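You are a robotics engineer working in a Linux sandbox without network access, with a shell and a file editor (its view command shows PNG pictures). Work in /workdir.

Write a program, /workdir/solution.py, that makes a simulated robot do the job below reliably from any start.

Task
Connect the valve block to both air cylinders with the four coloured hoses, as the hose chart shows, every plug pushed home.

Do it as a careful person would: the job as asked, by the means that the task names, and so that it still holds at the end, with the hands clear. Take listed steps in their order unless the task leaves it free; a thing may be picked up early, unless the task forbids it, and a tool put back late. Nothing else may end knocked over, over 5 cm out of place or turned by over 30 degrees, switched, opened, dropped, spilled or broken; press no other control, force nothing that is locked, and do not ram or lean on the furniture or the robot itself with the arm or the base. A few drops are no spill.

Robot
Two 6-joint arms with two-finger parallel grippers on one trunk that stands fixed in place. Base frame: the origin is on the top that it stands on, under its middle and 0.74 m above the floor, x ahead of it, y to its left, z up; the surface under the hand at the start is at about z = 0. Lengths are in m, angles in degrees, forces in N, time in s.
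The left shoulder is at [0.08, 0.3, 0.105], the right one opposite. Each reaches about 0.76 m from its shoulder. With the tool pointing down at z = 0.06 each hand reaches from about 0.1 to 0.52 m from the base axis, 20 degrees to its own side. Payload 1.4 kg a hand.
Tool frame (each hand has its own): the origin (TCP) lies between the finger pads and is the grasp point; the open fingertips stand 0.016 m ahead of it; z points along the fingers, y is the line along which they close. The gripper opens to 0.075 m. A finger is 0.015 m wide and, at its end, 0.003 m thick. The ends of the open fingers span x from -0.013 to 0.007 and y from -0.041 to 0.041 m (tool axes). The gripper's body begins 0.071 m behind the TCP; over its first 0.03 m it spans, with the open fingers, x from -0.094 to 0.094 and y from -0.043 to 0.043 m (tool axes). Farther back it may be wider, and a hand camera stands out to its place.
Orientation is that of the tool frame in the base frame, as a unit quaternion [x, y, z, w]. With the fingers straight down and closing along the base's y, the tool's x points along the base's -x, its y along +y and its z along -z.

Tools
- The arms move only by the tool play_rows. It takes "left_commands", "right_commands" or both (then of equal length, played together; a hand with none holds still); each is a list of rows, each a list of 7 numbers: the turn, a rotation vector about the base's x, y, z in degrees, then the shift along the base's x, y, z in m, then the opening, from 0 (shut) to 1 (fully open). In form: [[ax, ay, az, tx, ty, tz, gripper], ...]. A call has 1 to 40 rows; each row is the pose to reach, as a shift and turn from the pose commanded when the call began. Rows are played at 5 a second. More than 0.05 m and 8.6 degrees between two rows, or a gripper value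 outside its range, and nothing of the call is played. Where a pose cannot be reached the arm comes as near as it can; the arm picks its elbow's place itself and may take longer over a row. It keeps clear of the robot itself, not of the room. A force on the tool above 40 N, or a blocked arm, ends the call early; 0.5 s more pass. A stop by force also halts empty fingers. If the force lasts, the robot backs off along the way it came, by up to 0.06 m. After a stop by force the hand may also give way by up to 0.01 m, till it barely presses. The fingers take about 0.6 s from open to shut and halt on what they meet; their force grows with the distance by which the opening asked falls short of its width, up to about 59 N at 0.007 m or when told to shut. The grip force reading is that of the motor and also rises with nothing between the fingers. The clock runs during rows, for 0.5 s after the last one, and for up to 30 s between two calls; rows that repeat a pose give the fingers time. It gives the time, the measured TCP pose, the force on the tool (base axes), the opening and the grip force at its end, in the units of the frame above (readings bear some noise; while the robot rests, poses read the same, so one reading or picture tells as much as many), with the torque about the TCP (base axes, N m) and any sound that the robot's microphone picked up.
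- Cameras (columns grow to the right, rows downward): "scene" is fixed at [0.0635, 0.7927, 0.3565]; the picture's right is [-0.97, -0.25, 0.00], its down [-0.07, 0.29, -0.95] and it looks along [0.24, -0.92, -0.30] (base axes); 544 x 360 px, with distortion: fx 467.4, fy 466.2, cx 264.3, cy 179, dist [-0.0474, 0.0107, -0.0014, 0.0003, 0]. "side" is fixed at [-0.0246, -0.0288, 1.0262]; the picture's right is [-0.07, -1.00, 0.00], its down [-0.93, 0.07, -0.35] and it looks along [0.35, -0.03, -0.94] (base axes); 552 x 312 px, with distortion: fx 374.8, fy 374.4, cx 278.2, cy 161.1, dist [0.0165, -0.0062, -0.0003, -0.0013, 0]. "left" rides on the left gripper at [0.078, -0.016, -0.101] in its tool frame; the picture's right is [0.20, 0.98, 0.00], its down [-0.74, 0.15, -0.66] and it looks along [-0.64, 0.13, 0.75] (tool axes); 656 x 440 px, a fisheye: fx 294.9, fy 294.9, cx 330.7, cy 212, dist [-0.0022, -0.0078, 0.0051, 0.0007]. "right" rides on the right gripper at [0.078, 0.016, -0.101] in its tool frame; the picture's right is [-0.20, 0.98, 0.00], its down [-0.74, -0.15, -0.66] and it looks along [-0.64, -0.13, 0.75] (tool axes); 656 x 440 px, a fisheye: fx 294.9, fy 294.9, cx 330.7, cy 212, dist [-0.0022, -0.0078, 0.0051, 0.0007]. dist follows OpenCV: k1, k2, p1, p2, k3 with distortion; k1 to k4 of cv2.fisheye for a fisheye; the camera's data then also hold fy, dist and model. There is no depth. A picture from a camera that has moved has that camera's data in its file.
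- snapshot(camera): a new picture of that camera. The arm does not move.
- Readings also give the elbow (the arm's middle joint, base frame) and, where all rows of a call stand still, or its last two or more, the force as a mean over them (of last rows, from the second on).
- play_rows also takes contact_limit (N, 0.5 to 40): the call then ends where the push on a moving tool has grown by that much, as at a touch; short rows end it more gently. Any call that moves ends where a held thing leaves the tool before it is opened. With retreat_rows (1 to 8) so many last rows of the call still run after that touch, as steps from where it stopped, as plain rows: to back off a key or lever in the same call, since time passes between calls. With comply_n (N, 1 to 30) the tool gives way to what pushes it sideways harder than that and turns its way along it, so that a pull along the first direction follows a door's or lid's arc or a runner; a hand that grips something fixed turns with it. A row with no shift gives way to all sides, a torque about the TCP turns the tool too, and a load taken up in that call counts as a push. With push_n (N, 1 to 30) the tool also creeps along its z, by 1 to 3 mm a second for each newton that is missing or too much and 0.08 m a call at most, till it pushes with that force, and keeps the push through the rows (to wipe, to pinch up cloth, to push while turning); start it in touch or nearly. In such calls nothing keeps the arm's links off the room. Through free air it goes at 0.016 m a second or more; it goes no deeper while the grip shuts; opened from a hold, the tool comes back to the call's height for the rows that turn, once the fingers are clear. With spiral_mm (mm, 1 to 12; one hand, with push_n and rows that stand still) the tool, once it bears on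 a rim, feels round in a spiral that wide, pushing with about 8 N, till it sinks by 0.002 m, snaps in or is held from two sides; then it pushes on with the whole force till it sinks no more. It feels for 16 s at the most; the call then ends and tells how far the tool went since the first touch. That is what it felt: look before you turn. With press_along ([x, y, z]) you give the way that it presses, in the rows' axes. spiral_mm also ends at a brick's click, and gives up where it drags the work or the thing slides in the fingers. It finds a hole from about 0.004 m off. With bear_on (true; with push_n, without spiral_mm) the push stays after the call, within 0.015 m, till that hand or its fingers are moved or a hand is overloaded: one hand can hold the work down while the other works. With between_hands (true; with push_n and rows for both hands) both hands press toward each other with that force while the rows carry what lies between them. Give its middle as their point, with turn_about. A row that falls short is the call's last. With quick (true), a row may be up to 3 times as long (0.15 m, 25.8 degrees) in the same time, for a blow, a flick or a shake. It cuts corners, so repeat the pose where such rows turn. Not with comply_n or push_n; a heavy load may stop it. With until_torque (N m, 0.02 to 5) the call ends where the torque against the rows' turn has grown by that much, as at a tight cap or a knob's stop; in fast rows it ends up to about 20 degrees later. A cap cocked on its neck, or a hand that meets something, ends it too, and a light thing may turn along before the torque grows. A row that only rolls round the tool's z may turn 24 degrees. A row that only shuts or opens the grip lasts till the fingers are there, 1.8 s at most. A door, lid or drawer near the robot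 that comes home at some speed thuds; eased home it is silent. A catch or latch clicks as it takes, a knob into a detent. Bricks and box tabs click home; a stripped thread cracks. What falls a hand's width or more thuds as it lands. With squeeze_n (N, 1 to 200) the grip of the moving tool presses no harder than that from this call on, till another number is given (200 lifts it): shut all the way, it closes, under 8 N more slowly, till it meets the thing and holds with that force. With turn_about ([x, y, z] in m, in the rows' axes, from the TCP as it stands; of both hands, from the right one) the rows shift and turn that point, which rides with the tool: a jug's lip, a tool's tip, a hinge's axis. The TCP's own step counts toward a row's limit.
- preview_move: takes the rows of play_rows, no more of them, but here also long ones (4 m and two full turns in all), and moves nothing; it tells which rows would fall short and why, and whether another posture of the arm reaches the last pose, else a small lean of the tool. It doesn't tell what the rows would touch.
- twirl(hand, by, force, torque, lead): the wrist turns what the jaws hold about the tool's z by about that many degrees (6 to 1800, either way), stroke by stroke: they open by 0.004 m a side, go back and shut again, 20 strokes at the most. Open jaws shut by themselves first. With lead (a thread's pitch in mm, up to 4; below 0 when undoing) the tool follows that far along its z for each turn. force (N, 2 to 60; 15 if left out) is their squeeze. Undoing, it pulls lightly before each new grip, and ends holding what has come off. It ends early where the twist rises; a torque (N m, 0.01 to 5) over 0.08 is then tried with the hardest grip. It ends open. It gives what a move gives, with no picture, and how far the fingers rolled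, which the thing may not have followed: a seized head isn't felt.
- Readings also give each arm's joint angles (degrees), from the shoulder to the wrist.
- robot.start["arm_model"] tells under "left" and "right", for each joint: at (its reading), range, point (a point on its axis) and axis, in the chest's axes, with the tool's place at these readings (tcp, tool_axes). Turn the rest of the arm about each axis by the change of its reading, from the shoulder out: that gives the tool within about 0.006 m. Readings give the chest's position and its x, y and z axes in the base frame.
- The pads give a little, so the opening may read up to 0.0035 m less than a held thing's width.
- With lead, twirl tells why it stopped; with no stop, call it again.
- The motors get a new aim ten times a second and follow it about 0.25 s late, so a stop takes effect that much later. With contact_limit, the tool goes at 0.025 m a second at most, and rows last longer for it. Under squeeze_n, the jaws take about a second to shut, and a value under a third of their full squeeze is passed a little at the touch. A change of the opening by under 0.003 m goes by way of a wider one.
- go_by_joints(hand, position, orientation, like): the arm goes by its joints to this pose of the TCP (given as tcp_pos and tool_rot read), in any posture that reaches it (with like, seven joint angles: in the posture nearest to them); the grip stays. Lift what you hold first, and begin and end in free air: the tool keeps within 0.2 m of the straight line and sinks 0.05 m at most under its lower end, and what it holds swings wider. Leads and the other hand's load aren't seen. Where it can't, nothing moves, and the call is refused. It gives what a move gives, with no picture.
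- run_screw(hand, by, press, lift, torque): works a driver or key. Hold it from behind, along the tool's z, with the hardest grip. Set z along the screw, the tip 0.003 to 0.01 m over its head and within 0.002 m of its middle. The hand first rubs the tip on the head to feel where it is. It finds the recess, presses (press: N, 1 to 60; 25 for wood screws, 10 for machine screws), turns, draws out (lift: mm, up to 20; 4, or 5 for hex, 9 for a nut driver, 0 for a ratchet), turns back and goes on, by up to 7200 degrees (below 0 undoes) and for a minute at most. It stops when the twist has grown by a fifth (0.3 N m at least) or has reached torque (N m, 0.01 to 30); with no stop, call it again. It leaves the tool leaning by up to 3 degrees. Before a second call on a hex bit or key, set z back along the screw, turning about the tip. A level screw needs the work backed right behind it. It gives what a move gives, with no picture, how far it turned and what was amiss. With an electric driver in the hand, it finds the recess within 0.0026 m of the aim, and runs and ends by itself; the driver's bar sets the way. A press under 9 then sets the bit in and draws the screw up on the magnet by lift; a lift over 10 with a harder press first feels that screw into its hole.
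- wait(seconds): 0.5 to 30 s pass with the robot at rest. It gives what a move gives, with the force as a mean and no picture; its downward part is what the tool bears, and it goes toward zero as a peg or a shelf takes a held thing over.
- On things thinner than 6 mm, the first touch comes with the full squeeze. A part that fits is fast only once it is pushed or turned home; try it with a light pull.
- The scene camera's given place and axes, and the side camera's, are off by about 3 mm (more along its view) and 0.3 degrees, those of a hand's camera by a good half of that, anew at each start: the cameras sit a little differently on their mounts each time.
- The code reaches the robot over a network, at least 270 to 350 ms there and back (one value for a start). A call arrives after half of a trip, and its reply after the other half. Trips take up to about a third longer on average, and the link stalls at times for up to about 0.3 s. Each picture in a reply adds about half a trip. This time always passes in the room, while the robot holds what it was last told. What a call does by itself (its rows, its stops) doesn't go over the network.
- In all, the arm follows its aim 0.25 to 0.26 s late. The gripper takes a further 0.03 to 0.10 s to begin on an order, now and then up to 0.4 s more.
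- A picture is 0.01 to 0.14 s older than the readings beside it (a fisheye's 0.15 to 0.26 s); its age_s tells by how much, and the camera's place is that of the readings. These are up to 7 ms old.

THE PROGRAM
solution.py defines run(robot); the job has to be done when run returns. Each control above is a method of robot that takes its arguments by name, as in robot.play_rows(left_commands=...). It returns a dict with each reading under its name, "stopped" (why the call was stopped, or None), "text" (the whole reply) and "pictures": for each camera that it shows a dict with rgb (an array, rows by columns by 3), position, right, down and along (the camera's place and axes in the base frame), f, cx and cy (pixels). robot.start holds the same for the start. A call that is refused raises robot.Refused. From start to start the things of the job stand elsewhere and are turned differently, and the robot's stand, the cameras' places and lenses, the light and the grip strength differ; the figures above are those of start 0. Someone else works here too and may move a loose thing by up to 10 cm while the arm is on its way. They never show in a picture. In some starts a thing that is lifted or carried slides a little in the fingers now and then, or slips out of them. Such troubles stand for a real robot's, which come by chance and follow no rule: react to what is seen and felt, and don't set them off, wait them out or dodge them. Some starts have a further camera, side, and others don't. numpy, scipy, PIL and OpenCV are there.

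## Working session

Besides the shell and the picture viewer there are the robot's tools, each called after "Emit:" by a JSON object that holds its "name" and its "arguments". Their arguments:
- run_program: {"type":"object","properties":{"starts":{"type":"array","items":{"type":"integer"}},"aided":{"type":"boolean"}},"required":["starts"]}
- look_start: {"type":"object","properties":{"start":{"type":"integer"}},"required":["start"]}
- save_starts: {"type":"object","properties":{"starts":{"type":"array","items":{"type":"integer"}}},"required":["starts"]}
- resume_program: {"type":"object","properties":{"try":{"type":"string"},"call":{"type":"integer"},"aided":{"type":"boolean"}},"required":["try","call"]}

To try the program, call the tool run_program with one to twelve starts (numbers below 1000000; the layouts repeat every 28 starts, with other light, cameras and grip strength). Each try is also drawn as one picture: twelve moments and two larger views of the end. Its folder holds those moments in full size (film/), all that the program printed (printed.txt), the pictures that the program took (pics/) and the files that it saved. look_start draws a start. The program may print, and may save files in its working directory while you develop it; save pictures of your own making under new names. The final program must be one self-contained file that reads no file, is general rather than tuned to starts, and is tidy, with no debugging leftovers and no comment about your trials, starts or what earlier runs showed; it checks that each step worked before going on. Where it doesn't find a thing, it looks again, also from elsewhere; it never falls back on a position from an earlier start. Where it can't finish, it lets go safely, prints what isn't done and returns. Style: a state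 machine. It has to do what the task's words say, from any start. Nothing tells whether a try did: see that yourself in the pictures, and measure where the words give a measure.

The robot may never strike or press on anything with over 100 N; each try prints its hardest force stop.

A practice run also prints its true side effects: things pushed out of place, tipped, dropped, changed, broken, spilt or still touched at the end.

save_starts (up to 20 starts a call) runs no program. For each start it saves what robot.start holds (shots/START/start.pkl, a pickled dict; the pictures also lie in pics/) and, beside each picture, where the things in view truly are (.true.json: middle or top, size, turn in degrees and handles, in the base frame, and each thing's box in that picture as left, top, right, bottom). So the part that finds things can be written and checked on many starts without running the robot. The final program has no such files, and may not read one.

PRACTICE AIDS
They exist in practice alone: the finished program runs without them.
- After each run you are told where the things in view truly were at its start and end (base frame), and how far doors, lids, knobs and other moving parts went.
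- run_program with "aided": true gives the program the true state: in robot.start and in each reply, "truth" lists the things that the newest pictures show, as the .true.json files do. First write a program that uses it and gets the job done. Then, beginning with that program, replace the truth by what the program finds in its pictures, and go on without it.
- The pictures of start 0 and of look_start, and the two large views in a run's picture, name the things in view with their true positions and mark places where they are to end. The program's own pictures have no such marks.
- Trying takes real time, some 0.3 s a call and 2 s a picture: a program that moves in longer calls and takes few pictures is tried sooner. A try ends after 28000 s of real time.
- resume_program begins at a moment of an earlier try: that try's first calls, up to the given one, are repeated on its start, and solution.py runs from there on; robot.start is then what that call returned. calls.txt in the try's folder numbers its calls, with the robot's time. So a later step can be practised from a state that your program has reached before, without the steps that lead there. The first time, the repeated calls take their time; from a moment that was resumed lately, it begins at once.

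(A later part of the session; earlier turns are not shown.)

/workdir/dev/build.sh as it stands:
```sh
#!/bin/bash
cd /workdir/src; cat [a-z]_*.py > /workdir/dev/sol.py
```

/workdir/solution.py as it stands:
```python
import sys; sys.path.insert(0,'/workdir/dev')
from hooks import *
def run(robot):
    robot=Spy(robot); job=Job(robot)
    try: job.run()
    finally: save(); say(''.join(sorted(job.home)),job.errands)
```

View /workdir/dev/z.png

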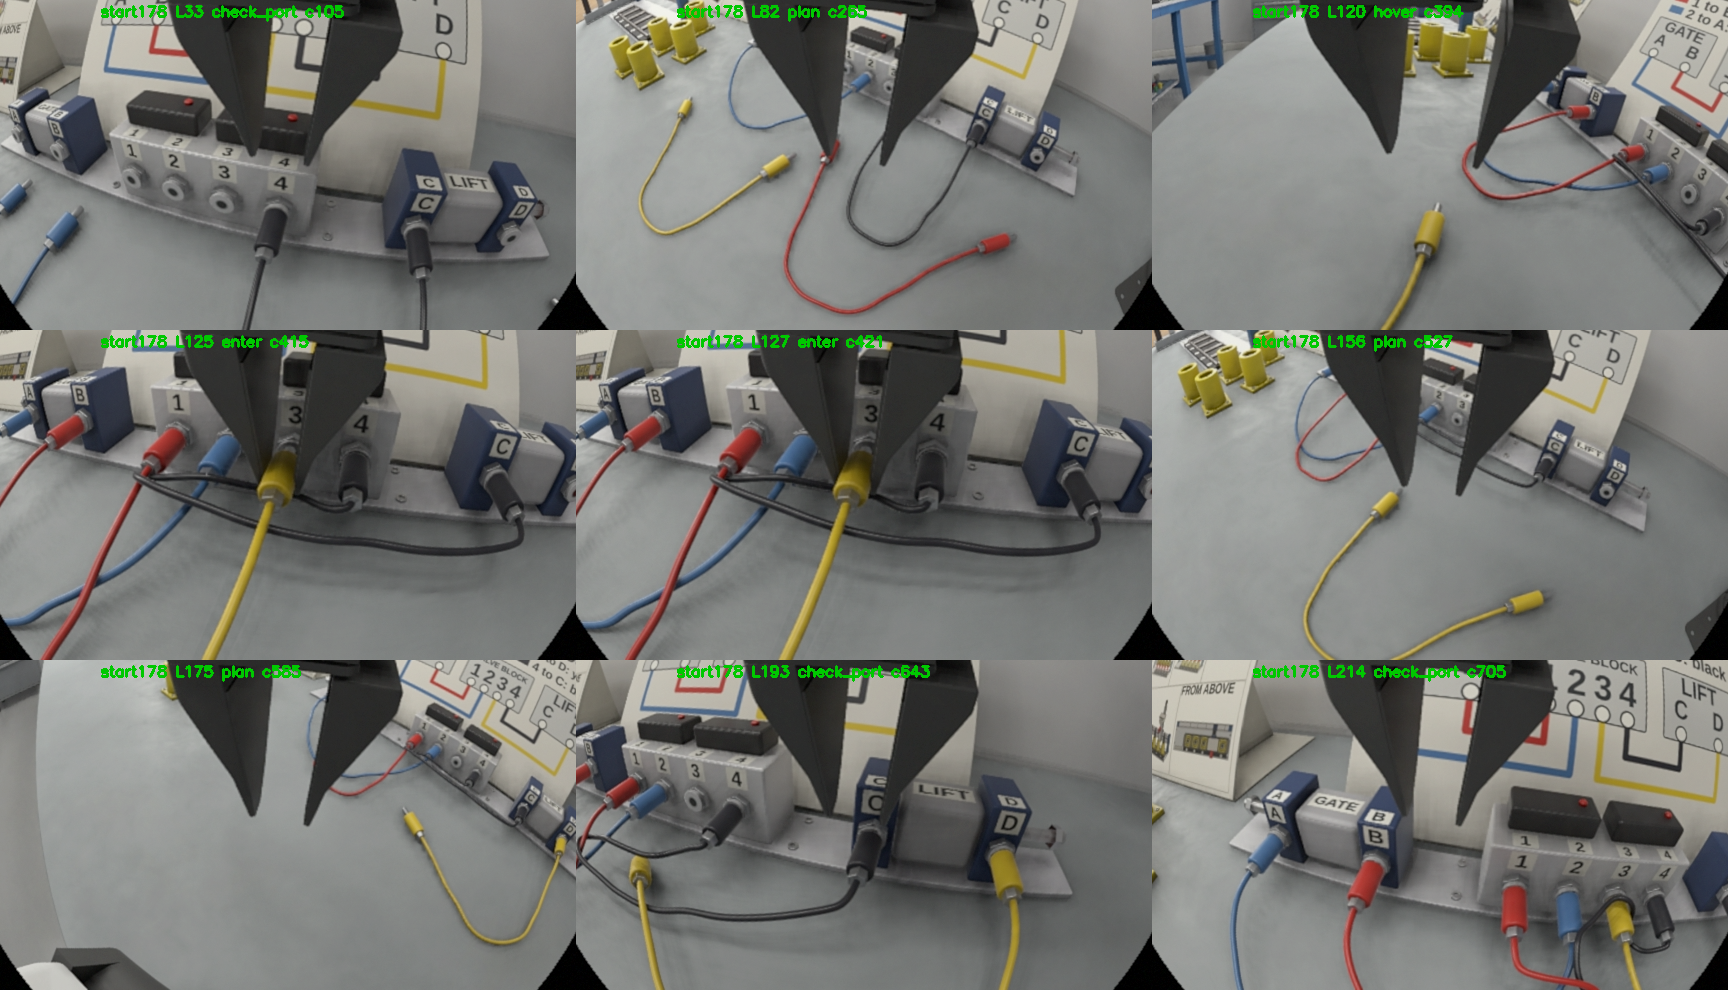

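```bash
cd /workdir/dev; bash build.sh; python3 final.py; cp final_solution.py ../solution.py; wc -l ../solution.py; ls /workdir; ls /workdir/src; wc -l /workdir/src/*
```

```text
unused ['_', '__init__', '__matmul__', 'align', 'back_out', 'check_port', 'find_plate', 'grasp_at_port', 'hover', 'inspect', 'lay_down', 'let_go', 'lift', 'plan', 'push_home', 'read_chart']
1863 lines; long: []
1862 ../solution.py
bak
dev
pics
runs
shots
solution.py
src
start0
a_geom.py
b_view.py
c_plate.py
d_plug.py
e_arm.py
f_plan.py
g_job.py
  156 /workdir/src/a_geom.py
  170 /workdir/src/b_view.py
  134 /workdir/src/c_plate.py
  332 /workdir/src/d_plug.py
  259 /workdir/src/e_arm.py
  331 /workdir/src/f_plan.py
  504 /workdir/src/g_job.py
 1886 total
```

```bash
cd /workdir; sed -n 1,420p solution.py
```

```text
"""Connects the valve block to both air cylinders with four hoses, as the hose chart shows.

All task poses are in the plate's frame: the origin is on the table under the middle of the
row of port mouths, x points into the ports, y to the left, z up. The hand cameras see the
plate in nearly every picture, and a Kalman filter turns that into each arm's true pose.
"""
from collections import Counter
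from contextlib import suppress
from dataclasses import dataclass
from enum import Enum, auto
from functools import cached_property
from itertools import combinations, groupby, permutations

import cv2
import numpy as np
from scipy.sparse.csgraph import minimum_spanning_tree, shortest_path
from scipy.spatial.transform import Rotation

X, Y, Z = np.eye(3)
DEG = np.pi / 180
SIDES = ("left", "right")

# The test plate.
PORT_Y = {"A": 0.225, "B": 0.145, "1": 0.054, "2": 0.018,
          "3": -0.018, "4": -0.054, "C": -0.145, "D": -0.225}
PORT_Z = 0.036
BORE_RADIUS = 0.00345
FACE_X, BACK_X = 0.0097, 0.054
FOOT_Z, TOP_Z = 0.0066, 0.0654
CHART_X = 0.15

# The plugs: a coloured sleeve with a metal tip ahead and a nut behind. Hues are relative to grey.
SLEEVE_RADIUS, SLEEVE_HALF, TIP_END = 0.0075, 0.015, 0.027
HOME_DEPTH = 0.013
HUES = {"red": (0.91, -0.43, -0.48), "yellow": (0.44, 0.2, -0.64), "blue": (-0.32, -0.04, 0.36)}
COLOURS = (*HUES, "black")

# The arms and grippers.
STIFFNESS = np.array([80.0, 80.0, 80.0, 10.0, 10.0, 10.0])
EMPTY_OPENING, GRASP_OPENING, WIDE_OPENING, FULL_OPENING = 0.0008, 0.023, 0.04, 0.075
FINGER = np.array([[8, 0, 17], [8, 3, 17], [-6, 0, 17], [-6, 3, 17], [8, 6, -18], [-19, 0, -1],
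                   [-38, 0, -26], [8, 23, -50], [8, 24, -72], [-46, 0, -52], [8, 0, -72],
                   [-46, 0, -72]]) / 1000
FINGER_EDGES = np.array([[[-10.3, 0.1, 10.7], [-34.3, 1.3, -16]], [[6.2, 2.7, 14.8], [6.1, 7.1, -9.9]],
                         [[6.2, 11, -20.1], [6.2, 20.3, -42.8]]]) / 1000
BODY = np.array([[x, y, -0.071] for x in (-0.046, 0.012) for y in (-0.044, 0.044)])
CAMERA = np.array([[x, y, -0.085] for x in (0.05, 0.094) for y in (-0.033, 0.033)])
FEET = np.array([[0.0, 0.0], [0.06, 0.3], [0.06, -0.3]])


# ---------------------------------------------------------------- geometry

def turn(vector):
    return cv2.Rodrigues(np.asarray(vector, float))[0]


def turn_vector(matrix):
    return Rotation.from_matrix(matrix).as_rotvec()


def nearest_turn(matrix):
    left, _, right = np.linalg.svd(matrix)
    return left @ right


def unit(vector):
    return vector / (np.linalg.norm(vector, axis=-1, keepdims=True) + 1e-12)


def wrap(angle):
    return (angle + np.pi) % (2 * np.pi) - np.pi


def tool_turn(yaw, lean):
    """Fingers down, closing across the heading, their tips leaning forward along it."""
    return turn(Z * yaw) @ turn(-Y * lean) @ np.diag([-1.0, 1.0, -1.0])


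class Pose:
    def __init__(self, R, p):
        self.R, self.p = R, np.asarray(p, float)

    def __matmul__(self, other):
        return Pose(self.R @ other.R, self.R @ other.p + self.p)

    def inverse(self):
        return Pose(self.R.T, -self.R.T @ self.p)

    def apply(self, points):
        return np.asarray(points) @ self.R.T + self.p

    def local(self, points):
        return (np.asarray(points) - self.p) @ self.R

    def moved(self, step):
        """This pose turned about its own origin by step[:3] and shifted by step[3:]."""
        return Pose(turn(step[:3]) @ self.R, self.p + step[3:])

    def shifted(self, shift):
        return Pose(self.R, self.p + shift)

    def at_height(self, z):
        return Pose(self.R, np.r_[self.p[:2], z])

    def step_from(self, other):
        return np.r_[turn_vector(self.R @ other.R.T), self.p - other.p]


IDENTITY = Pose(np.eye(3), np.zeros(3))


class Chain:
    """Kinematics of one arm in the base frame."""

    def __init__(self, start, side):
        model = start["arm_model"][side]
        chest = Pose(np.array(start["chest axes"]).T, start["chest position"])
        self.used = [i for i, axis in enumerate(model["axis"]) if np.linalg.norm(axis) > 0.5]
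        self.axes = unit(np.array(model["axis"])[self.used] @ chest.R.T)
        self.points = chest.apply(np.array(model["point"])[self.used])
        self.home = np.radians(model["at"])[self.used]
        self.range = np.radians(model["range"])[self.used]
        self.tool = chest @ Pose(nearest_turn(np.array(model["tool_axes"]).T), model["tcp"])

    def forward(self, q):
        """The tool's pose and its Jacobian (turn, then shift)."""
        link, axes, points = IDENTITY, [], []
        for axis, point, angle in zip(self.axes, self.points, q - self.home):
            axes.append(link.R @ axis)
            points.append(link.apply(point))
            R = turn(axis * angle)
            link = link @ Pose(R, point - R @ point)
        tool, axes = link @ self.tool, np.array(axes)
        return tool, np.vstack([axes.T, np.cross(axes, tool.p - np.array(points)).T])

    def solve(self, goal, seed):
        q = np.array(seed, float)
        for _ in range(30):
            tool, J = self.forward(q)
            error = goal.step_from(tool)
            if np.abs(error).max() < 1e-5:
                return np.r_[q[:5], wrap(q[5])]
            step = np.linalg.solve(J.T @ J + 1e-6 * np.eye(6), J.T @ error)
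            q += step * min(1.0, 0.4 / np.abs(step).max())
        return None

    def torques(self, q, force, point):
        """Joint torques that exert this force (base axes) at this point of the tool's frame."""
        tool, J = self.forward(q)
        return J.T @ np.r_[np.cross(tool.R @ point, force), force]

    def margin(self, q):
        """The least angle by which a joint is clear of its end."""
        if q is None:
            return -np.pi
        return min((q - self.range[:, 0]).min(), (self.range[:, 1] - q).min())


# ---------------------------------------------------------------- pictures

def camera_pose(picture):
    axes = np.array([picture["right"], picture["down"], picture["along"]]).T
    return Pose(nearest_turn(axes), picture["position"])


def sample(image, pixels):
    """Bilinear samples of an image at an array of pixels of any shape."""
    shape, count = pixels.shape[:-1], int(np.prod(pixels.shape[:-1]))
    grid = np.zeros((count // 1024 + 1, 1024, 2), np.float32)
    grid.reshape(-1, 2)[:count] = pixels.reshape(-1, 2)
    values = cv2.remap(image, grid, None, cv2.INTER_LINEAR)
    return values.reshape((-1,) + image.shape[2:])[:count].reshape(shape + image.shape[2:])


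def disc(radius):
    return cv2.getStructuringElement(cv2.MORPH_ELLIPSE, (2 * radius + 1, 2 * radius + 1))


class View:
    """One picture of a hand's fisheye camera, with the gripper masked out."""

    def __init__(self, picture, mount, opening):
        self.rgb = picture["rgb"].astype(np.float32)
        self.focal = np.array([picture["f"], picture.get("fy", picture["f"])], np.float32)
        self.centre = np.array([picture["cx"], picture["cy"]], np.float32)
        self.dist = [float(k) for k in picture["dist"]]
        self.size = np.array(self.rgb.shape[1::-1])
        self.mount, self.opening = mount, opening
        self.camera = None
        self.anchored = False
        self.fingers = self.finger_mask()
        self.free = (cv2.dilate(self.fingers | self.rim_mask(), disc(5)) == 0).astype(np.float32)
        self.gradients = {}

    def pixel(self, points):
        """Pixels of points in the camera's frame."""
        radius = np.hypot(points[..., 0], points[..., 1]) + 1e-9
        angle = np.arctan2(radius, points[..., 2])
        scale = angle * self.stretch(angle) / radius
        return points[..., :2] * scale[..., None] * self.focal + self.centre

    def stretch(self, angle):
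        k, square = self.dist, angle * angle
        return 1 + square * (k[0] + square * (k[1] + square * (k[2] + square * k[3])))

    def ray(self, pixels):
        flat = (np.asarray(pixels, float) - self.centre) / self.focal
        radius = np.linalg.norm(flat, axis=-1, keepdims=True) + 1e-9
        angle = radius
        for _ in range(4):
            angle = radius / self.stretch(angle)
        return np.concatenate([flat * np.sin(angle) / radius, np.cos(angle)], -1)

    def project(self, points, camera=None):
        return self.pixel((camera or self.camera).local(points))

    def slopes(self, points, camera):
        """How the pixels of points change as the points shift: shape (n, 2, 3)."""
        here = self.project(points, camera)
        return np.stack([self.project(points + 1e-5 * e, camera) - here for e in (X, Y, Z)], -1) / 1e-5

    def camera_slopes(self, points, camera):
        """How the pixels of points change as the camera turns and shifts: shape (n, 2, 6)."""
        slopes = self.slopes(points, camera)
        return np.concatenate([np.cross(slopes, (points - camera.p)[:, None]), -slopes], -1)

    def fill_hull(self, mask, points, camera):
        pixels = self.project(points, camera).round().astype(np.int32)
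        cv2.fillConvexPoly(mask, cv2.convexHull(pixels), 1)

    def finger_mask(self):
        mask = np.zeros(self.rgb.shape[:2], np.uint8)
        for sign in (-1, 1):
            self.fill_hull(mask, (FINGER + Y * (self.opening / 2 + 0.001)) * [1, sign, 1], self.mount)
        return mask

    def rim_mask(self):
        """The gripper's body and the black rim of the picture."""
        mask = np.zeros(self.rgb.shape[:2], np.uint8)
        body = [[x, y, z] for x in (-0.04, 0.012) for y in np.linspace(-0.044, 0.044, 5)
                for z in (-0.064, -0.11)]
        self.fill_hull(mask, np.array(body), self.mount)
        rows, columns = np.indices(mask.shape)
        mask[np.hypot(columns - self.centre[0], rows - self.centre[1]) > self.size[0] / 2 - 3] = 1
        mask[[0, -1]] = mask[:, [0, -1]] = 1
        return mask

    def is_free(self, pixels):
        return sample(self.free, pixels) > 0.5

    def gradient(self, blur, mix=(0.45, 0.45, 0.1)):
        """Brightness gradient as a share of the brightness around, so that shade doesn't matter."""
        if (blur, mix) not in self.gradients:
            grey = self.rgb @ np.float32(mix)
            smooth = cv2.GaussianBlur(grey, (0, 0), blur)
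            level = 8 * (cv2.GaussianBlur(grey, (0, 0), blur + 3) + 12)
            self.gradients[blur, mix] = np.dstack([cv2.Sobel(smooth, -1, 1, 0) / level,
                                                   cv2.Sobel(smooth, -1, 0, 1) / level])
        return self.gradients[blur, mix]

    def edges(self, points, along, bright, camera):
        """Pixels and dark-to-bright normals of edges, given the way along each and its bright side."""
        pixels = self.project(points, camera)
        normals = unit((self.project(points + 1e-4 * along, camera) - pixels)[:, ::-1] * [1, -1])
        bright = self.project(points + 1e-4 * bright, camera) - pixels
        return pixels, normals * np.sign((normals * bright).sum(1, keepdims=True))


def best_edges(strength, offsets, floor):
    """Per row of edge strengths along a normal: the offset of the best peak and its weight."""
    inner = strength[:, 1:-1]
    peak = (inner >= strength[:, :-2]) & (inner > strength[:, 2:]) & (inner > floor)
    score = peak * np.minimum(inner, 6 * floor) * np.exp(-0.72 * (offsets[1:-1] / offsets[-1]) ** 2)
    k, rows = score.argmax(1) + 1, np.arange(len(strength))
    before, top, after = strength[rows, k - 1], strength[rows, k], strength[rows, k + 1]
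    fraction = 0.5 * (before - after) / np.minimum(before - 2 * top + after, -1e-9)
    found = score.max(1) > 0
    offset = offsets[k] + fraction * (offsets[1] - offsets[0])
    return np.where(found, offset, 0), found * np.clip(top / (3 * floor), 0, 1)


def seek_edges(gradient, pixels, normals, reach, floor):
    offsets = np.arange(-reach, reach + 0.01, 0.5)
    line = pixels[:, None] + offsets[:, None] * normals[:, None]
    return best_edges((sample(gradient, line) * normals[:, None]).sum(-1), offsets, floor)


def robust_step(J, offset, weight, prior_info, prior_error, reach, noise):
    """The step that takes model edges onto found ones, with its information and residuals."""
    step = np.zeros(J.shape[1])
    for k in range(6):
        scale = max(0.7, 0.5 * reach * 0.75 ** k)
        w = weight / (1 + ((offset - J @ step) / scale) ** 2) ** 2 / noise ** 2
        info = (J.T * w) @ J + prior_info
        step = np.linalg.solve(info, (J.T * w) @ offset - prior_info @ prior_error)
    return step, info, offset - J @ step


class CameraFit:
    """A camera's pose, its information matrix, and the count and share of model edges that were found."""

    def __init__(self, camera, info=None, count=0, share=0.0):
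        self.camera, self.info, self.count, self.share = camera, info, count, share
        self.quality = count * share


def fit_camera(view, camera, points, pixels, normals, prior, prior_info, reach):
    """One step of the camera's pose toward the edges found within reach of a model's."""
    offset, weight = seek_edges(view.gradient(0.7), pixels, normals, reach, 0.035)
    J = np.einsum("nk,nkj->nj", normals, view.camera_slopes(points, camera))
    step, info, residual = robust_step(J, offset, weight, prior_info, camera.step_from(prior), reach, 0.9)
    good = (weight > 0) & (np.abs(residual) < 1)
    return CameraFit(camera.moved(step), info, good.sum(), good.mean())


def measured_mount(view):
    """The camera's pose in the tool's frame, from the outlines of the wide open fingers."""
    edges = [np.array([a + (b - a) * share + Y * view.opening / 2, unit(b - a), Y * bright]) * [1, sign, 1]
             for sign in (-1, 1) for (a, b), bright in zip(FINGER_EDGES, (-1, 1, 1)) for share in np.linspace(0, 1, 8)]
    points, along, bright = (np.array(column) for column in zip(*edges))
    info = np.diag(np.r_[[0.2 * DEG] * 3, [0.003] * 3] ** -2.0)
    fit = CameraFit(view.mount)
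    for reach in (12, 8, 5, 3, 2):
        pixels, normals = view.edges(points, along, bright, fit.camera)
        fit = fit_camera(view, fit.camera, points, pixels, normals, view.mount, info, reach)
    return fit.camera if fit.share > 0.6 else view.mount


# ---------------------------------------------------------------- the test plate

def port_mouth(port):
    return np.array([0.0, PORT_Y[port], PORT_Z])


def in_port(port, depth):
    """The pose of a plug whose tip is this deep in a port."""
    return Pose(np.eye(3), port_mouth(port) + X * (depth - TIP_END))


class Plate:
    """Edge model of the plate: dark end caps and solenoids, white labels and port bores."""

    def __init__(self):
        self.edges, self.boxes = [], []
        for port, y in PORT_Y.items():
            for angle in np.arange(12) * 30 * DEG:
                out = Y * np.cos(angle) + Z * np.sin(angle)
                self.add_edge(port_mouth(port) + out * BORE_RADIUS, np.cross(X, out), out, -X, port=port)
            if port.isalpha():
                self.add_dark_box([FACE_X, y - 0.0122, FOOT_Z], [BACK_X, y + 0.0122, TOP_Z], (8, 5, 10))
                self.add_label(np.array([FACE_X, y, 0.05605]), Y * 0.0083, Z * 0.0077)
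                self.boxes.append(([0.001, y - 0.009, PORT_Z - 0.009], [FACE_X, y + 0.009, PORT_Z + 0.009]))
        for low, high in ((0.0066, 0.066), (-0.066, -0.0066)):
            self.add_dark_box([0.0285, low, TOP_Z], [0.0518, high, 0.0823], (4, 12, 4))
        for left, right in ("AB", "CD"):
            self.boxes.append(([0.014, PORT_Y[right], 0.012], [0.05, PORT_Y[left], 0.06]))
        self.boxes.append(([FACE_X, -0.074, FOOT_Z], [BACK_X, 0.074, TOP_Z]))
        self.point, self.along, self.bright, self.face, self.other_face, self.port = (
            np.array(column) for column in zip(*self.edges))
        self.outline = self.other_face.any(1)
        self.low, self.high = (np.array(corners) for corners in zip(*self.boxes))

    def add_edge(self, point, along, bright, face, other_face=(0, 0, 0), port=""):
        self.edges.append((point, along, bright, face, other_face, port))

    def add_label(self, middle, half_width, half_height):
        for out, along in ((half_width, half_height), (half_height, half_width)):
            for sign in (-1, 1):
                for share in (-0.6, -0.2, 0.2, 0.6):
                    self.add_edge(middle + sign * out + share * along, unit(along), -sign * unit(out), -X)

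    def add_dark_box(self, low, high, counts):
        self.boxes.append((low, high))
        middle, half = np.add(low, high) / 2, np.subtract(high, low) / 2
        for a, count in enumerate(counts):
            along, first, second = np.roll(np.eye(3), -a, 0)
            for face in (first, -first):
                for other in (second, -second):
                    for share in np.linspace(-1, 1, count + 2)[1:-1]:
                        self.add_edge(middle + half * (face + other + share * along),
                                      along, face + other, face, other)

    def covers(self, points, eye):
        """Whether a part of the plate lies between each point and the eye."""
        way = (eye - points)[:, None] + 1e-9
        a, b = (self.low + 6e-4 - points[:, None]) / way, (self.high - 6e-4 - points[:, None]) / way
        enter, leave = np.minimum(a, b).max(2), np.maximum(a, b).min(2)
        return ((leave > enter) & (leave > 0)).any(1)

    def visible(self, view, camera, taken=()):
        """Indices, pixels and dark-to-bright normals of the edges that face this camera."""
        to_eye = unit(camera.p - self.point)
        first, second = (to_eye * self.face).sum(1), (to_eye * self.other_face).sum(1)
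        outline = (first * second < 0) & (np.abs(first) > 0.03) & (np.abs(second) > 0.03)
        index = np.flatnonzero(np.where(self.outline, outline, first > 0.25) & ~np.isin(self.port, list(taken)))
        index = index[~self.covers(self.point[index], camera.p)]
        return index, *view.edges(self.point[index], self.along[index], self.bright[index], camera)

    def refine(self, view, camera, prior, prior_info, taken):
        fit = CameraFit(camera)
        for reach in (8, 5, 3, 2, 2):
            index, pixels, normals = self.visible(view, fit.camera, taken)
            free = view.is_free(pixels)
            if free.sum() < 30:
                return CameraFit(camera)
            points = self.point[index[free]]
            fit = fit_camera(view, fit.camera, points, pixels[free], normals[free], prior, prior_info, reach)
        return fit

    def likely_turns(self, view, camera, span, count=3):
        """The camera, turned by up to span, in the ways that best lay the model on the picture."""
        index, pixels, normals = self.visible(view, camera)
        inside = np.flatnonzero((np.abs(pixels - view.centre) < view.size / 2 + 20).all(1))[::2]
        if len(inside) < 10:
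            return []
        J = view.camera_slopes(self.point[index[inside]], camera)[:, :, :3] @ camera.R
        fine, coarse = (np.linspace(-span, span, 2 * int(span / (step * DEG)) + 3) for step in (0.6, 1.4))
        turns = np.stack(np.meshgrid(fine, fine, coarse), -1).reshape(-1, 3)
        found = sample(view.gradient(2.0) * view.free[..., None],
                       pixels[inside] + np.einsum("nkj,gj->gnk", J, turns))
```

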